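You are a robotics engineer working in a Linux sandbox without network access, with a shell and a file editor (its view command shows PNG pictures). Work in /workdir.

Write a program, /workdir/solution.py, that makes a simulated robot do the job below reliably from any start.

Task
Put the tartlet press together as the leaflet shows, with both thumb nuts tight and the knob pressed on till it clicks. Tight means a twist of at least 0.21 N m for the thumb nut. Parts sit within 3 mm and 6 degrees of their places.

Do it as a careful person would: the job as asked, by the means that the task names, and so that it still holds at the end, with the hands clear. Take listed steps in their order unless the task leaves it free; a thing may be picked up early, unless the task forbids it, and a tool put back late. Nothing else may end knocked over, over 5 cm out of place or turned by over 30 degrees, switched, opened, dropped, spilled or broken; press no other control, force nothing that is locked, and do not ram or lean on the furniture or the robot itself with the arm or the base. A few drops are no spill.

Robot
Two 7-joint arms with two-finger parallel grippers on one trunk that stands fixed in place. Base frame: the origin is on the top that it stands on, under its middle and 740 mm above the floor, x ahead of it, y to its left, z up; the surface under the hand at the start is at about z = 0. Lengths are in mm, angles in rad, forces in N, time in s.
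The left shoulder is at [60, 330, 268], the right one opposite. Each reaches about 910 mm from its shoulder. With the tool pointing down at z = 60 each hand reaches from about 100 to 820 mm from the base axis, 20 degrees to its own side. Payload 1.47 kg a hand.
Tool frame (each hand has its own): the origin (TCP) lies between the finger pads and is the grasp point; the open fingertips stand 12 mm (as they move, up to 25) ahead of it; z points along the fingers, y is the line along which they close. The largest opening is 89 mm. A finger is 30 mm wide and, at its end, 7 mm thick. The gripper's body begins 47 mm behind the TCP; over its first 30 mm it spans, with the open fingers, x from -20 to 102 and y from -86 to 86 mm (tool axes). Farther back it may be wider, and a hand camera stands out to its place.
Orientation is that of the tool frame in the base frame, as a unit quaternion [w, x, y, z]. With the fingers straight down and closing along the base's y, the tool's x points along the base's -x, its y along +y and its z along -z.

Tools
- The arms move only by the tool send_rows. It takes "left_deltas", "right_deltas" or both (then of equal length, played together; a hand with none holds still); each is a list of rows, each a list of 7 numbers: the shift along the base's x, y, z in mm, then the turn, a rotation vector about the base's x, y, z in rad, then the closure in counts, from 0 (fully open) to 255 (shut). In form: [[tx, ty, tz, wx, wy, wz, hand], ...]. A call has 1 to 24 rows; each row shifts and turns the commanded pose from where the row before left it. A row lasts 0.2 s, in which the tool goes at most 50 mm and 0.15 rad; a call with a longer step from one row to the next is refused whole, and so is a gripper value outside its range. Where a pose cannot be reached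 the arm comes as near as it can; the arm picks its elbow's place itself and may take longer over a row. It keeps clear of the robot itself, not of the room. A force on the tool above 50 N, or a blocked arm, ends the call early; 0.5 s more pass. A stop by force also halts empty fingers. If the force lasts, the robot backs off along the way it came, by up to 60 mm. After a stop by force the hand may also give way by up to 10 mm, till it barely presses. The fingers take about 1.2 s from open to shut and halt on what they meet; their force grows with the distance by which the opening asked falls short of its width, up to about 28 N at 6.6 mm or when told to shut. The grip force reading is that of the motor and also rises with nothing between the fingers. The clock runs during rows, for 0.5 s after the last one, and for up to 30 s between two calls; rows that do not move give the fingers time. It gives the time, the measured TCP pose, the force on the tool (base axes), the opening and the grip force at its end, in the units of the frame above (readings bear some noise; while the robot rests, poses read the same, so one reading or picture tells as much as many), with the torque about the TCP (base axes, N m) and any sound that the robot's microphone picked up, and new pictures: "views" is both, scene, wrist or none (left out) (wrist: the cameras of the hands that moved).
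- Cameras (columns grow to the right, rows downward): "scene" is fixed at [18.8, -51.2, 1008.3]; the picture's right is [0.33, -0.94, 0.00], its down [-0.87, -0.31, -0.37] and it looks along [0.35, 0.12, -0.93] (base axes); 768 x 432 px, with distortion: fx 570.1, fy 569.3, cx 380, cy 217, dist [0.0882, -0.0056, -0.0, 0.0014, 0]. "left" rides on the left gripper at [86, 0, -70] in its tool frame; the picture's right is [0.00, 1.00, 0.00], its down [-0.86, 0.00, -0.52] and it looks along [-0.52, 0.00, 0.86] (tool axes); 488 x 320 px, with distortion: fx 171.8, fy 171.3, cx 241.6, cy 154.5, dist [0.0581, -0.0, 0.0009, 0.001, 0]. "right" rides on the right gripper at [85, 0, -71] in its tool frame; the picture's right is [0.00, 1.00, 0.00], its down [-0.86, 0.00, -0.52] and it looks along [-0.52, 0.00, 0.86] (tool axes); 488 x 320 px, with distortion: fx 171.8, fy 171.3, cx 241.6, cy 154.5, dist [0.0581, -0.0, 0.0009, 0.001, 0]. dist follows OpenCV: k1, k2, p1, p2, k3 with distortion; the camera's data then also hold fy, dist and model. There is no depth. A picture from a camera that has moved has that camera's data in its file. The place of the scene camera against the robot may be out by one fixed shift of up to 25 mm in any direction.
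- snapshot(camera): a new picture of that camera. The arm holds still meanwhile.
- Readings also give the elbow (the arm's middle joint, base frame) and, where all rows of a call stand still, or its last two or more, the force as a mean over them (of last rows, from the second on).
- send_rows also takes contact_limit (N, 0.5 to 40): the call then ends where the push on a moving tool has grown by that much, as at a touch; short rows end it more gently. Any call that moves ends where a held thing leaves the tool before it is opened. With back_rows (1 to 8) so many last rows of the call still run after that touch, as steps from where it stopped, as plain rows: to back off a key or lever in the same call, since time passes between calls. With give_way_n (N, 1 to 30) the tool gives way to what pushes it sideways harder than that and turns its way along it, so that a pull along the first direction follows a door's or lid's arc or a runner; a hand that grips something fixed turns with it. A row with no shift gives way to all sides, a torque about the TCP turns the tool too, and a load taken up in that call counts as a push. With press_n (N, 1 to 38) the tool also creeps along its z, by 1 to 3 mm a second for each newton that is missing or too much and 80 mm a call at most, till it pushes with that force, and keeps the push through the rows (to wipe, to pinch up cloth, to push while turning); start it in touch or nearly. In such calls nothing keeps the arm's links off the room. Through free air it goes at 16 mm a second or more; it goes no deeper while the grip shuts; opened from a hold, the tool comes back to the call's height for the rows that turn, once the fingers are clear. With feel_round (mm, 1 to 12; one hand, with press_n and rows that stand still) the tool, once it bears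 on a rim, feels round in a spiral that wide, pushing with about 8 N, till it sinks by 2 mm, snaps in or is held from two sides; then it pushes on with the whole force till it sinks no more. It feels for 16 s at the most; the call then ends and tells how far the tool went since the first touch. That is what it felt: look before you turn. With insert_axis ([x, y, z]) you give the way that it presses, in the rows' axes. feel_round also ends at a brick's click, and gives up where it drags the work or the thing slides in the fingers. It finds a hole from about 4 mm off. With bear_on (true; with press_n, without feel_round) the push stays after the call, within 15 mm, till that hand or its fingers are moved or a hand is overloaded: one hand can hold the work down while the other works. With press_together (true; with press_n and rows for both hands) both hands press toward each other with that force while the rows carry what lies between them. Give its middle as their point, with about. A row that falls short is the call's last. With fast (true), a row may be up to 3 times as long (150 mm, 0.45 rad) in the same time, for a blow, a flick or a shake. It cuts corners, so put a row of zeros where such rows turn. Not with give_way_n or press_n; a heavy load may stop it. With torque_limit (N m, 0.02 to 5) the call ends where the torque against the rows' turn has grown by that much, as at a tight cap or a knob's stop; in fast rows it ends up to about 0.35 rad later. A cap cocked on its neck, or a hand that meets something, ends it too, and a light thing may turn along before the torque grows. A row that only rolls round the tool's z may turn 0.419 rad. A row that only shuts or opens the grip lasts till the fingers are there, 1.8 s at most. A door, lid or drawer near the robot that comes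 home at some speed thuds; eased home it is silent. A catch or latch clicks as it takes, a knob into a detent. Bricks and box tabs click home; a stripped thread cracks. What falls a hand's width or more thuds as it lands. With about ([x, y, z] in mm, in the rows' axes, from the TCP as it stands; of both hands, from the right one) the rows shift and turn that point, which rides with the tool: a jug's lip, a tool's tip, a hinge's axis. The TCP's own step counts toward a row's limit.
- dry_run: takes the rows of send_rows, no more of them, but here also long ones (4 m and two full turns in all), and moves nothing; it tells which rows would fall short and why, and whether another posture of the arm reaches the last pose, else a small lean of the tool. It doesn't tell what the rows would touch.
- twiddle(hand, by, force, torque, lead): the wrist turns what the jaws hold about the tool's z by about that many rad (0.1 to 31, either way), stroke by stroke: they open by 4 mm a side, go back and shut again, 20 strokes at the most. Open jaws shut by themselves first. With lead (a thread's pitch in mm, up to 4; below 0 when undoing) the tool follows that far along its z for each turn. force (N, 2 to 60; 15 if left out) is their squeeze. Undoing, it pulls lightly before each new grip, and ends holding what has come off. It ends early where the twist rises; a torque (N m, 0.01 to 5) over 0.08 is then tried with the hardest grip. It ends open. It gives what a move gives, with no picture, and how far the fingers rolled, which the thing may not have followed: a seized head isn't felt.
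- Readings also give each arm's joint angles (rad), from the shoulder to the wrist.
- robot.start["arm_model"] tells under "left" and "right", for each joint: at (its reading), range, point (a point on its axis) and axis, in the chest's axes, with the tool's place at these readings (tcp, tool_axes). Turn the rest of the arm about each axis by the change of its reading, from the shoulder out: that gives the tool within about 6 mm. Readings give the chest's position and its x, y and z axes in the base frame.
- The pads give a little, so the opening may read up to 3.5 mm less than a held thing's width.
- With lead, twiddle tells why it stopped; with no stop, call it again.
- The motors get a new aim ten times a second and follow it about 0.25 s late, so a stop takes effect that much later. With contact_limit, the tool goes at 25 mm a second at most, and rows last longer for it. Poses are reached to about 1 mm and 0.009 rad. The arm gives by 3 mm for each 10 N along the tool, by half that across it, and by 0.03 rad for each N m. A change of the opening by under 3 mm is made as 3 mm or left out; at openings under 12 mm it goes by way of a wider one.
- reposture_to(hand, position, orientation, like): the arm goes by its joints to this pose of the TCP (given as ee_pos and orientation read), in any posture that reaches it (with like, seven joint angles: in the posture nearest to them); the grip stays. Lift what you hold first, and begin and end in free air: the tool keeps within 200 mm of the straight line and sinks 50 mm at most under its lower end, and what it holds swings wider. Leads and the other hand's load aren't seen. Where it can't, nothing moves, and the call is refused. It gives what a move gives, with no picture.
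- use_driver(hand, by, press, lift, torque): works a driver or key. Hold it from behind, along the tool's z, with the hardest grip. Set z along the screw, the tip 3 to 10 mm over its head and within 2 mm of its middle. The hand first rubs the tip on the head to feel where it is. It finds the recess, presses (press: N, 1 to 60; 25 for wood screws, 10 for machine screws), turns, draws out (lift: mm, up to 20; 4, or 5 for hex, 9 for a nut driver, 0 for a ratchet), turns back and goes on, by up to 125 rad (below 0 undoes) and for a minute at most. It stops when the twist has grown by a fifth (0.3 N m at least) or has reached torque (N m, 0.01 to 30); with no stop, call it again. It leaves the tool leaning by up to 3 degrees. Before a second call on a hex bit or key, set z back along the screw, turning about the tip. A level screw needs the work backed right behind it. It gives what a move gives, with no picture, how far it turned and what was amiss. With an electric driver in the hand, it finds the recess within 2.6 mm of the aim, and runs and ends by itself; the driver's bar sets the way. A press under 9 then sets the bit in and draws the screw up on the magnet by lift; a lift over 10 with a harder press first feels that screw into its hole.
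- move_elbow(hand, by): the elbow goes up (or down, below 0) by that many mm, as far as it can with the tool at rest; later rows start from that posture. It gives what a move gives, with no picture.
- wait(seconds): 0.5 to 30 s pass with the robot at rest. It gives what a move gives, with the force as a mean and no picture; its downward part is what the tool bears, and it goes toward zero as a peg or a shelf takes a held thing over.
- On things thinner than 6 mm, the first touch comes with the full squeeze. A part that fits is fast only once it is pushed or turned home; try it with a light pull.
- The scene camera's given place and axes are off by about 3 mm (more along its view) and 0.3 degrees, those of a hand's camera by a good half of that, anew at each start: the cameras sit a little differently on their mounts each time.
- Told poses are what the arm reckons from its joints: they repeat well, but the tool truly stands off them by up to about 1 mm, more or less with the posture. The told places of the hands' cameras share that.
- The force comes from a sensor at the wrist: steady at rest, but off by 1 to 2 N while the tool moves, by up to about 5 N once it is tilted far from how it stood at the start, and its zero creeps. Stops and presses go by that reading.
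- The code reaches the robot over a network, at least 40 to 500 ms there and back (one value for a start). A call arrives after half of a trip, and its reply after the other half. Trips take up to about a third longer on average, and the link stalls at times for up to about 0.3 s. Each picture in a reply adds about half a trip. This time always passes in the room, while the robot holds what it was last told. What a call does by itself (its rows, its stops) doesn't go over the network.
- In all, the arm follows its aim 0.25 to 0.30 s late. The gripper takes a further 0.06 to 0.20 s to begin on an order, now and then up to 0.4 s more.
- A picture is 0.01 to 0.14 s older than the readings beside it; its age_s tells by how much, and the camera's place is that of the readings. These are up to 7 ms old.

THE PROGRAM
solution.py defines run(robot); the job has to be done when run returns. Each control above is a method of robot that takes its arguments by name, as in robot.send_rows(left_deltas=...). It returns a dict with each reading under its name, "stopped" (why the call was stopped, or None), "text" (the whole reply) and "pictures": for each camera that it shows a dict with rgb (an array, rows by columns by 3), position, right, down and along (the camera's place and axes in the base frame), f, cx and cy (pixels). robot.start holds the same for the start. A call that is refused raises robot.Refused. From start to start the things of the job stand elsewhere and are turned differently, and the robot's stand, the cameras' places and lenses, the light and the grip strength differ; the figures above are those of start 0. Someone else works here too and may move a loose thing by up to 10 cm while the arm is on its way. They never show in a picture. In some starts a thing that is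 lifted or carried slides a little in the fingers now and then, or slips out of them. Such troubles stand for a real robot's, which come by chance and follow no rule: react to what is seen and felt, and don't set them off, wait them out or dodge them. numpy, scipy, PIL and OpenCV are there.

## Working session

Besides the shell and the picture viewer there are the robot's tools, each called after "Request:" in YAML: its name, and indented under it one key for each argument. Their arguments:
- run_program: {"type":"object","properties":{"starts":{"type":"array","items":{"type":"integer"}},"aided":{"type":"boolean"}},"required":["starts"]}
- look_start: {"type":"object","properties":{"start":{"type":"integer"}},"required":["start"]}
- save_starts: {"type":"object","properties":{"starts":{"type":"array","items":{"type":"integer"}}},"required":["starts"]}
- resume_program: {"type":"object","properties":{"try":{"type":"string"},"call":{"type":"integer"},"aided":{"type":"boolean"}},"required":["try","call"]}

Start 0 reads:
clock: 0.0
left_ee_pos: [432.6, 420.3, 283.6]
left_orientation: [0.0, 0.0, 1.0, 0.0]
left_contact_force: [0.0, 0.0, 0.0]
left_torque: [0.0, 0.0, 0.0]
left_gripper_width: 88.8
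left_grasp_force: 0.0
left_joint angles: [-0.873, -0.382, 0.543, 2.201, 0.202, 1.278, 2.721]
left_elbow: [37.1, 261.0, 556.9]
right_ee_pos: [388.7, -44.5, 341.1]
right_orientation: [0.001, -0.002, 1.0, -0.001]
right_contact_force: [0.0, 0.0, 0.0]
right_torque: [0.0, 0.0, 0.0]
right_gripper_width: 88.8
right_grasp_force: 0.1
right_joint angles: [0.806, -0.148, -0.082, 1.876, -0.016, 1.412, -2.417]
right_elbow: [68.8, -327.2, 565.9]
chest position: [-0.1, -0.0, 268.0]
chest axes: [[1.0, 0.0, 0.0], [0.0, 1.0, 0.0], [0.0, 0.0, 1.0]]
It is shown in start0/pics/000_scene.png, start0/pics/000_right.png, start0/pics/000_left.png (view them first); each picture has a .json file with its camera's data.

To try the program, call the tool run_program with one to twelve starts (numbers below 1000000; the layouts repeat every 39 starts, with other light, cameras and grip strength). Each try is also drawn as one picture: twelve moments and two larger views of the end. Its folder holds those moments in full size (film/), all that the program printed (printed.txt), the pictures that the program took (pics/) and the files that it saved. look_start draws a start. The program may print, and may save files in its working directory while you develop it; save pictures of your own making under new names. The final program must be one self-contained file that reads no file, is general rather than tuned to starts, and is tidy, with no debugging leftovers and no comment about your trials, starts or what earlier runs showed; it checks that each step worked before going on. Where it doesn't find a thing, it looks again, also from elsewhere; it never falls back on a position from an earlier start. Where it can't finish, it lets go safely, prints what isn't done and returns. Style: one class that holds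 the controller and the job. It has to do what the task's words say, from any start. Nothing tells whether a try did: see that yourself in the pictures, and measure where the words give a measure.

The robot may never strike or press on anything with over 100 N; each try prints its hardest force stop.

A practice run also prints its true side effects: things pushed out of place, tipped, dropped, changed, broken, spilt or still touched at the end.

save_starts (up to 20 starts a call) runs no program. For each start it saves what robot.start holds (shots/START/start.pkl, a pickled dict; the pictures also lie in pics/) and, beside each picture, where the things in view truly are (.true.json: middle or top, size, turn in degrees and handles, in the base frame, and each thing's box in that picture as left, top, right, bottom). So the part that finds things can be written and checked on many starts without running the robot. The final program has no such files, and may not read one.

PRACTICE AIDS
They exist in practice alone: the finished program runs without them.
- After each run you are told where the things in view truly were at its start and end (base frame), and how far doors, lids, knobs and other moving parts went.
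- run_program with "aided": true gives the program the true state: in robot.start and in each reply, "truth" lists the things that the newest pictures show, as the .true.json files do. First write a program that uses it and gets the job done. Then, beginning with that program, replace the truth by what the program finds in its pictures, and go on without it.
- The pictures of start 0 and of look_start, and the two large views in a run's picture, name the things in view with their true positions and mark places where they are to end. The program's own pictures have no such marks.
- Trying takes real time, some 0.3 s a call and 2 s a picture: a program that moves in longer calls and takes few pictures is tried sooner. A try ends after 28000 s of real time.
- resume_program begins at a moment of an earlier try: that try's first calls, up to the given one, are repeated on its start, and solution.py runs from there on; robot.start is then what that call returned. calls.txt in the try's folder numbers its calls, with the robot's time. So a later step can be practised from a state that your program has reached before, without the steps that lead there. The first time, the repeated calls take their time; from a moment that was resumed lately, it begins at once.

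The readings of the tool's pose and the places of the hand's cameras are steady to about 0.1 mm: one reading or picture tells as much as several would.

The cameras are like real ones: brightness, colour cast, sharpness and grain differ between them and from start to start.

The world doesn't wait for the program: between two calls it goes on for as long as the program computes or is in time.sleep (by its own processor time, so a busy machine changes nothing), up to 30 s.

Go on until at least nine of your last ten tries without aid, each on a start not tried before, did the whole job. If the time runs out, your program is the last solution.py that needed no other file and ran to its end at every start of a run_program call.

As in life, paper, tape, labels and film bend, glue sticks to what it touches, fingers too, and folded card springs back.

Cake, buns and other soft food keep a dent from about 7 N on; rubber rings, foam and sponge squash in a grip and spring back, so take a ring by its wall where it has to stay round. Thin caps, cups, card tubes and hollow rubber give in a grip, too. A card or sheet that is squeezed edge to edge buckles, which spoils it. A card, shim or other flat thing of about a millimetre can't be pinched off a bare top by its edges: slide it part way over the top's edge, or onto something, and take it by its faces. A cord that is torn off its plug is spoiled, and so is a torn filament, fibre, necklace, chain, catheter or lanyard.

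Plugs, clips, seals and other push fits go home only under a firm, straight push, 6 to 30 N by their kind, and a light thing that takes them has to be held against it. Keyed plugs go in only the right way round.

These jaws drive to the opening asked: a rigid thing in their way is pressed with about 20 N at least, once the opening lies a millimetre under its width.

```bash
cd /workdir; ls -laR . | head -50; cat start0/pics/*.json
```

```text
.:
total 16
drwxr-xr-x  4 agent agent 4096 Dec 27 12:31 .
drwxr-xr-x 22 root  root  4096 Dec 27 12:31 ..
drwxr-xr-x  2 agent agent 4096 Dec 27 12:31 pics
drwxr-xr-x  3 agent agent 4096 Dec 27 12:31 start0

./pics:
total 8
drwxr-xr-x 2 agent agent 4096 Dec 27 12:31 .
drwxr-xr-x 4 agent agent 4096 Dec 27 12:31 ..

./start0:
total 12
drwxr-xr-x 3 agent agent 4096 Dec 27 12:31 .
drwxr-xr-x 4 agent agent 4096 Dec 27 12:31 ..
drwxr-xr-x 2 agent agent 4096 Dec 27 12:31 pics

./start0/pics:
total 948
drwxr-xr-x 2 agent agent   4096 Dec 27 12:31 .
drwxr-xr-x 3 agent agent   4096 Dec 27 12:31 ..
-rw-r--r-- 1 agent agent    265 Jan  1  1970 000_left.json
-rw-r--r-- 1 agent agent 231115 Jan  1  1970 000_left.png
-rw-r--r-- 1 agent agent    267 Jan  1  1970 000_right.json
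-rw-r--r-- 1 agent agent 214947 Jan  1  1970 000_right.png
-rw-r--r-- 1 agent agent    271 Jan  1  1970 000_scene.json
-rw-r--r-- 1 agent agent 496529 Jan  1  1970 000_scene.png
{"position": [346.2, 419.3, 353.3], "right": [0.0009, 1.0, -0.0], "down": [0.8553, -0.0008, 0.5183], "along": [0.5183, -0.0005, -0.8553], "f": 171.8, "cx": 241.6, "cy": 154.5, "fy": 171.3, "dist": [0.0581, -0.0, 0.0009, 0.001, 0], "model": "radial", "age_s": 0.046}{"position": [304.3, -44.3, 411.2], "right": [-0.002, 1.0, -0.0022], "down": [0.8547, 0.0029, 0.5191], "along": [0.5191, -0.0009, -0.8547], "f": 171.8, "cx": 241.6, "cy": 154.5, "fy": 171.3, "dist": [0.0581, -0.0, 0.0009, 0.001, 0], "model": "radial", "age_s": 0.026}{"position": [18.8, -51.2, 1008.3], "right": [0.3345, -0.9424, 0.0], "down": [-0.8742, -0.3103, -0.3734], "along": [0.3519, 0.1249, -0.9277], "f": 570.1, "cx": 380.0, "cy": 217.0, "fy": 569.3, "dist": [0.0882, -0.0056, -0.0, 0.0014, 0], "model": "radial", "age_s": 0.075}
```

View /workdir/start0/pics/000_scene.png

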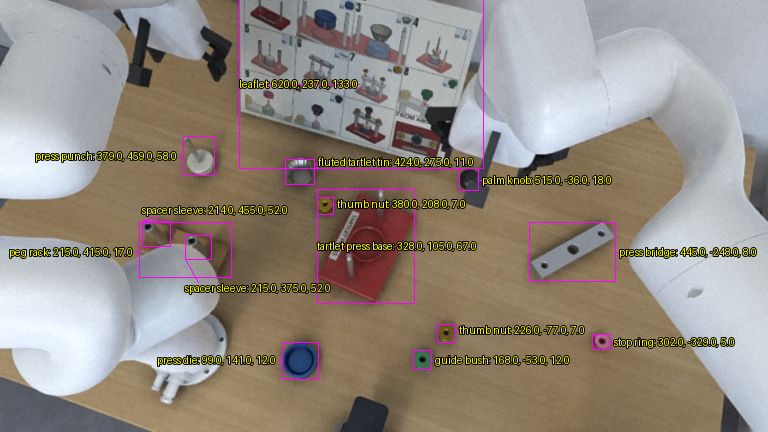

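View /workdir/start0/pics/000_right.png

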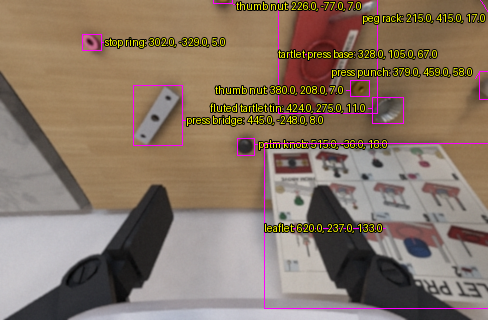

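View /workdir/start0/pics/000_left.png

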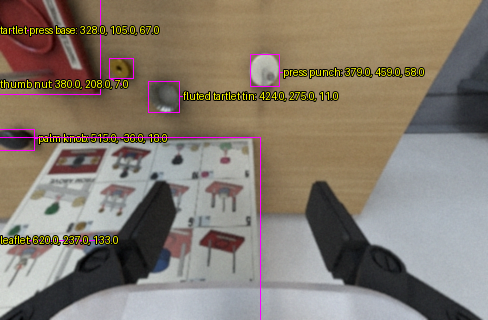

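Request:
save_starts:
  starts: [0,1,2,3,4,5,6,7,8,9,10,11,12,13,14,15,16,17,18,19]

```text
shots/0: start.pkl, pics/000_scene.true.json, pics/000_right.true.json, pics/000_left.true.json
shots/1: start.pkl, pics/000_scene.true.json, pics/000_right.true.json, pics/000_left.true.json
shots/2: start.pkl, pics/000_scene.true.json, pics/000_right.true.json, pics/000_left.true.json
shots/3: start.pkl, pics/000_scene.true.json, pics/000_right.true.json, pics/000_left.true.json
shots/4: start.pkl, pics/000_scene.true.json, pics/000_right.true.json, pics/000_left.true.json
shots/5: start.pkl, pics/000_scene.true.json, pics/000_right.true.json, pics/000_left.true.json
shots/6: start.pkl, pics/000_scene.true.json, pics/000_right.true.json, pics/000_left.true.json
shots/7: start.pkl, pics/000_scene.true.json, pics/000_right.true.json, pics/000_left.true.json
shots/8: start.pkl, pics/000_scene.true.json, pics/000_right.true.json, pics/000_left.true.json
shots/9: start.pkl, pics/000_scene.true.json, pics/000_right.true.json, pics/000_left.true.json
shots/10: start.pkl, pics/000_scene.true.json, pics/000_right.true.json, pics/000_left.true.json
shots/11: start.pkl, pics/000_scene.true.json, pics/000_right.true.json, pics/000_left.true.json
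shots/12: start.pkl, pics/000_scene.true.json, pics/000_right.true.json, pics/000_left.true.json
shots/13: start.pkl, pics/000_scene.true.json, pics/000_right.true.json, pics/000_left.true.json
shots/14: start.pkl, pics/000_scene.true.json, pics/000_right.true.json, pics/000_left.true.json
shots/15: start.pkl, pics/000_scene.true.json, pics/000_right.true.json, pics/000_left.true.json
shots/16: start.pkl, pics/000_scene.true.json, pics/000_right.true.json, pics/000_left.true.json
shots/17: start.pkl, pics/000_scene.true.json, pics/000_right.true.json, pics/000_left.true.json
shots/18: start.pkl, pics/000_scene.true.json, pics/000_right.true.json, pics/000_left.true.json
shots/19: start.pkl, pics/000_scene.true.json, pics/000_right.true.json, pics/000_left.true.json
```

```bash
cd /workdir; nproc; free -g; python3 -c "import cv2,scipy,numpy,sys;print(cv2.__version__,scipy.__version__,numpy.__version__,sys.version)"; pip list 2>/dev/null | head -50
```

```text
2
               total        used        free      shared  buff/cache   available
Mem:               3           0           3           0           0           3
Swap:              0           0           0
4.12.0 1.16.1 2.3.5 3.13.15 (main, Aug  5 2026, 12:25:43) [GCC 15.3.0]
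```

Request:
save_starts:
  starts: [20,21,22,23,24,25,26,27,28,29,30,31,32,33,34,35,36,37,38]

```text
shots/20: start.pkl, pics/000_scene.true.json, pics/000_right.true.json, pics/000_left.true.json
shots/21: start.pkl, pics/000_scene.true.json, pics/000_right.true.json, pics/000_left.true.json
shots/22: start.pkl, pics/000_scene.true.json, pics/000_right.true.json, pics/000_left.true.json
shots/23: start.pkl, pics/000_scene.true.json, pics/000_right.true.json, pics/000_left.true.json
shots/24: start.pkl, pics/000_scene.true.json, pics/000_right.true.json, pics/000_left.true.json
shots/25: start.pkl, pics/000_scene.true.json, pics/000_right.true.json, pics/000_left.true.json
shots/26: start.pkl, pics/000_scene.true.json, pics/000_right.true.json, pics/000_left.true.json
shots/27: start.pkl, pics/000_scene.true.json, pics/000_right.true.json, pics/000_left.true.json
shots/28: start.pkl, pics/000_scene.true.json, pics/000_right.true.json, pics/000_left.true.json
shots/29: start.pkl, pics/000_scene.true.json, pics/000_right.true.json, pics/000_left.true.json
shots/30: start.pkl, pics/000_scene.true.json, pics/000_right.true.json, pics/000_left.true.json
shots/31: start.pkl, pics/000_scene.true.json, pics/000_right.true.json, pics/000_left.true.json
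shots/32: start.pkl, pics/000_scene.true.json, pics/000_right.true.json, pics/000_left.true.json
shots/33: start.pkl, pics/000_scene.true.json, pics/000_right.true.json, pics/000_left.true.json
shots/34: start.pkl, pics/000_scene.true.json, pics/000_right.true.json, pics/000_left.true.json
shots/35: start.pkl, pics/000_scene.true.json, pics/000_right.true.json, pics/000_left.true.json
shots/36: start.pkl, pics/000_scene.true.json, pics/000_right.true.json, pics/000_left.true.json
shots/37: start.pkl, pics/000_scene.true.json, pics/000_right.true.json, pics/000_left.true.json
shots/38: start.pkl, pics/000_scene.true.json, pics/000_right.true.json, pics/000_left.true.json
```

```bash
cd /workdir; ls shots/0 shots/0/pics; cat shots/0/pics/000_scene.true.json; python3 -c "
import pickle
s=pickle.load(open('shots/0/start.pkl','rb'))
for k,v in s.items():
    if k=='pictures':
        for c,p in v.items(): print(c,{a:(b if a!='rgb' else b.shape) for a,b in p.items()})
    else: print(k,v)
"
```

```text
shots/0:
pics
start.pkl

shots/0/pics:
000_left.json
000_left.png
000_left.true.json
000_right.json
000_right.png
000_right.true.json
000_scene.json
000_scene.png
000_scene.true.json
{"time_s": 0.0, "things": [{"name": "tartlet press base", "centre": [328.0, 105.0, 67.0], "size": [180.0, 115.0, 133.0], "yaw": 175.0, "tilt": 0, "foot_top_z": [0.0, 133.0], "box": [317, 189, 414, 303]}, {"name": "press die", "centre": [99.0, 141.0, 12.0], "size": [58.0, 58.0, 24.0], "yaw": -82.0, "tilt": 0, "foot_top_z": [0.0, 24.0], "box": [282, 342, 318, 379]}, {"name": "fluted tartlet tin", "centre": [424.0, 275.0, 11.0], "size": [54.0, 54.0, 22.0], "yaw": 21.0, "tilt": 0, "foot_top_z": [0.0, 22.0], "box": [285, 159, 314, 184]}, {"name": "press punch", "centre": [379.0, 459.0, 58.0], "size": [48.0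, 48.0, 117.0], "yaw": -48.0, "tilt": 0, "foot_top_z": [0.0, 117.0], "box": [183, 136, 214, 175]}, {"name": "spacer sleeve", "centre": [214.0, 455.0, 52.0], "size": [20.0, 19.0, 80.0], "yaw": -90.0, "tilt": 0, "foot_top_z": [12.0, 92.0], "box": [142, 221, 170, 246]}, {"name": "spacer sleeve", "centre": [215.0, 375.0, 52.0], "size": [20.0, 19.0, 80.0], "yaw": -90.0, "tilt": 0, "foot_top_z": [12.0, 92.0], "box": [185, 235, 211, 259]}, {"name": "press bridge", "centre": [445.0, -248.0, 8.0], "size": [158.0, 34.0, 16.0], "yaw": -41.0, "tilt": 0, "foot_top_z": [0.0, 16.0], "box": [529, 222, 615, 281]}, {"name": "guide bush", "centre": [168.0, -53.0, 12.0], "size": [30.0, 30.0, 24.0], "yaw": 151.0, "tilt": 0, "foot_top_z": [0.0, 24.0], "box": [413, 350, 431, 369]}, {"name": "stop ring", "centre": [302.0, -329.0, 5.0], "size": [24.0, 24.0, 10.0], "yaw": -154.0, "tilt": 0, "foot_top_z": [0.0, 11.0], "box": [592, 334, 610, 349]}, {"name": "thumb nut", "centre": [380.0, 208.0, 7.0], "size": [29.0, 28.0, 14.0], "yaw": -94.0, "tilt": 0, "foot_top_z": [0.0, 14.0], "box": [317, 197, 333, 214]}, {"name": "thumb nut", "centre": [226.0, -77.0, 7.0], "size": [29.0, 28.0, 14.0], "yaw": -147.0, "tilt": 0, "foot_top_z": [0.0, 14.0], "box": [437, 324, 455, 342]}, {"name": "palm knob", "centre": [515.0, -36.0, 18.0], "size": [42.0, 42.0, 35.0], "yaw": -129.0, "tilt": 0, "foot_top_z": [0.0, 35.0], "box": [459, 168, 478, 190]}, {"name": "leaflet", "centre": [620.0, 237.0, 133.0], "size": [420.0, 193.0, 265.0], "yaw": -88.0, "tilt": 0, "foot_top_z": [0.0, 265.0], "box": [239, -2, 483, 168]}, {"name": "peg rack", "centre": [215.0, 415.0, 17.0], "size": [150.0, 60.0, 34.0], "yaw": -90.0, "tilt": 0, "foot_top_z": [0.0, 34.0], "box": [139, 222, 231, 277]}]}stopped None
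text clock: 0.0
left_ee_pos: [432.6, 420.3, 283.6]
left_orientation: [0.0, 0.0, 1.0, 0.0]
left_contact_force: [0.0, 0.0, 0.0]
left_torque: [0.0, 0.0, 0.0]
left_gripper_width: 88.8
left_grasp_force: 0.0
left_joint angles: [-0.873, -0.382, 0.543, 2.201, 0.202, 1.278, 2.721]
left_elbow: [37.1, 261.0, 556.9]
right_ee_pos: [388.7, -44.5, 341.1]
right_orientation: [0.001, -0.002, 1.0, -0.001]
right_contact_force: [0.0, 0.0, 0.0]
right_torque: [0.0, 0.0, 0.0]
right_gripper_width: 88.8
right_grasp_force: 0.1
right_joint angles: [0.806, -0.148, -0.082, 1.876, -0.016, 1.412, -2.417]
right_elbow: [68.8, -327.2, 565.9]
chest position: [-0.1, -0.0, 268.0]
chest axes: [[1.0, 0.0, 0.0], [0.0, 1.0, 0.0], [0.0, 0.0, 1.0]]
clock 0.0
left_ee_pos [432.6, 420.3, 283.6]
left_orientation [0.0, 0.0, 1.0, 0.0]
left_contact_force [0.0, 0.0, 0.0]
left_torque [0.0, 0.0, 0.0]
left_gripper_width 88.8
left_grasp_force 0.0
left_joint angles [-0.873, -0.382, 0.543, 2.201, 0.202, 1.278, 2.721]
left_elbow [37.1, 261.0, 556.9]
right_ee_pos [388.7, -44.5, 341.1]
right_orientation [0.001, -0.002, 1.0, -0.001]
right_contact_force [0.0, 0.0, 0.0]
right_torque [0.0, 0.0, 0.0]
right_gripper_width 88.8
right_grasp_force 0.1
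right_joint angles [0.806, -0.148, -0.082, 1.876, -0.016, 1.412, -2.417]
right_elbow [68.8, -327.2, 565.9]
chest position [-0.1, -0.0, 268.0]
chest axes [[1.0, 0.0, 0.0], [0.0, 1.0, 0.0], [0.0, 0.0, 1.0]]
scene {'position': array([  18.8,  -51.2, 1008.3]), 'right': array([ 0.3345, -0.9424,  0.    ]), 'down': array([-0.8742, -0.3103, -0.3734]), 'along': array([ 0.3519,  0.1249, -0.9277]), 'f': 570.1, 'cx': 380.0, 'cy': 217.0, 'fy': 569.3, 'dist': array([ 0.0882, -0.0056, -0.    ,  0.0014,  0.    ]), 'model': 'radial', 'age_s': 0.075, 'rgb': (432, 768, 3)}
right {'position': array([304.3, -44.3, 411.2]), 'right': array([-0.002 ,  1.    , -0.0022]), 'down': array([0.8547, 0.0029, 0.5191]), 'along': array([ 0.5191, -0.0009, -0.8547]), 'f': 171.8, 'cx': 241.6, 'cy': 154.5, 'fy': 171.3, 'dist': array([ 0.0581, -0.    ,  0.0009,  0.001 ,  0.    ]), 'model': 'radial', 'age_s': 0.026, 'rgb': (320, 488, 3)}
left {'position': array([346.2, 419.3, 353.3]), 'right': array([ 9.e-04,  1.e+00, -0.e+00]), 'down': array([ 8.553e-01, -8.000e-04,  5.183e-01]), 'along': array([ 5.183e-01, -5.000e-04, -8.553e-01]), 'f': 171.8, 'cx': 241.6, 'cy': 154.5, 'fy': 171.3, 'dist': array([ 0.0581, -0.    ,  0.0009,  0.001 ,  0.    ]), 'model': 'radial', 'age_s': 0.046, 'rgb': (320, 488, 3)}
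arm_model {'left': {'at': [-0.87197, -0.3817, 0.54332, 2.20121, 0.20298, 1.27688, 2.72079], 'range': [[-3.05433, 3.05433], [-2.02458, 2.05949], [-3.05433, 3.05433], [-0.05236, 3.15905], [-3.05433, 3.05433], [-1.65806, 3.10669], [-3.05433, 3.05433]], 'point': [[60.0, 330.0, 0.0], [60.0, 330.0, 0.0], [-10.2, 246.4, 271.9], [37.4, 260.9, 288.7], [363.1, 389.5, 262.3], [363.1, 389.5, 262.3], [432.5, 420.5, 165.3]], 'axis': [[0.0, 0.0, -1.0], [-0.7656, 0.6433, 0.0], [0.2397, 0.2852, -0.928], [-0.3468, 0.918, 0.1926], [-0.8738, -0.3908, 0.2893], [-0.4083, 0.9128, -0.0004], [-0.0005, 0.0002, 1.0]], 'slides': [False, False, False, False, False, False, False], 'tcp': [432.6, 420.5, 15.5], 'tool_axes': [[-1.0, 0.0002, -0.0005], [0.0002, 1.0, -0.0002], [0.0005, -0.0002, -1.0]]}, 'right': {'at': [0.80652, -0.14783, -0.08203, 1.87693, -0.01501, 1.41267, -2.41641], 'range': [[-3.05433, 3.05433], [-2.02458, 2.05949], [-3.05433, 3.05433], [-0.05236, 3.15905], [-3.05433, 3.05433], [-1.65806, 3.10669], [-3.05433, 3.05433]], 'point': [[60.0, -330.0, 0.0], [60.0, -330.0, 0.0], [30.1, -361.1, 289.8], [69.1, -326.8, 297.5], [331.4, -94.4, 319.9], [331.4, -94.4, 319.9], [388.3, -44.1, 222.8]], 'axis': [[0.0, 0.0, 1.0], [-0.7219, 0.692, 0.0], [-0.1019, -0.1063, 0.9891], [-0.6635, 0.7481, 0.0121], [0.7375, 0.6566, -0.1581], [-0.6653, 0.7466, -0.0028], [0.0013, -0.0025, -1.0]], 'slides': [False, False, False, False, False, False, False], 'tcp': [388.5, -44.5, 73.0], 'tool_axes': [[-1.0, -0.0028, -0.0013], [-0.0028, 1.0, -0.0025], [0.0013, -0.0025, -1.0]]}}
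```

```bash
cd /workdir; mkdir -p tmp; python3 -c "
import pickle,cv2,numpy as np
for g in range(0,39,10):
    ims=[]
    for i in range(g,g+10):
        if i<39:
            s=pickle.load(open(f'shots/{i}/start.pkl','rb'))
            im=s['scene']['rgb'][:,:,::-1].copy()
            cv2.putText(im,str(i),(10,30),0,1,(0,0,255),2)
        else: im=im*0
        ims.append(im)
    cv2.imwrite(f'tmp/sheet{g}.png',np.vstack([np.hstack(ims[k:k+2]) for k in range(0,10,2)]))
s=pickle.load(open('shots/0/start.pkl','rb'))
im=s['scene']['rgb'][:,:,::-1]
cv2.imwrite('tmp/leaf0.png',cv2.resize(im[0:175,230:490],None,fx=5,fy=5,interpolation=cv2.INTER_CUBIC))
"
```

```text
Traceback (most recent call last):
  File "<string>", line 8, in <module>
    im=s['scene']['rgb'][:,:,::-1].copy()
       ~^^^^^^^^^
KeyError: 'scene'
```

View /workdir/tmp/sheet0.png

```text
The path /workdir/tmp/sheet0.png does not exist. Please provide a valid path.
```

View /workdir/tmp/leaf0.png

```text
The path /workdir/tmp/leaf0.png does not exist. Please provide a valid path.
```

```bash
cd /workdir; mkdir -p tmp; python3 -c "
import pickle,cv2,numpy as np
for g in range(0,39,10):
    ims=[]
    for i in range(g,g+10):
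        if i<39:
            s=pickle.load(open(f'shots/{i}/start.pkl','rb'))
            im=s['pictures']['scene']['rgb'][:,:,::-1].copy()
            cv2.putText(im,str(i),(10,30),0,1,(0,0,255),2)
        else: im=im*0
        ims.append(im)
    cv2.imwrite(f'tmp/sheet{g}.png',np.vstack([np.hstack(ims[k:k+2]) for k in range(0,10,2)]))
s=pickle.load(open('shots/0/start.pkl','rb'))
im=s['pictures']['scene']['rgb'][:,:,::-1]
cv2.imwrite('tmp/leaf0.png',cv2.resize(im[0:175,230:490],None,fx=5,fy=5,interpolation=cv2.INTER_CUBIC))
"
```

```text
(no output)
```

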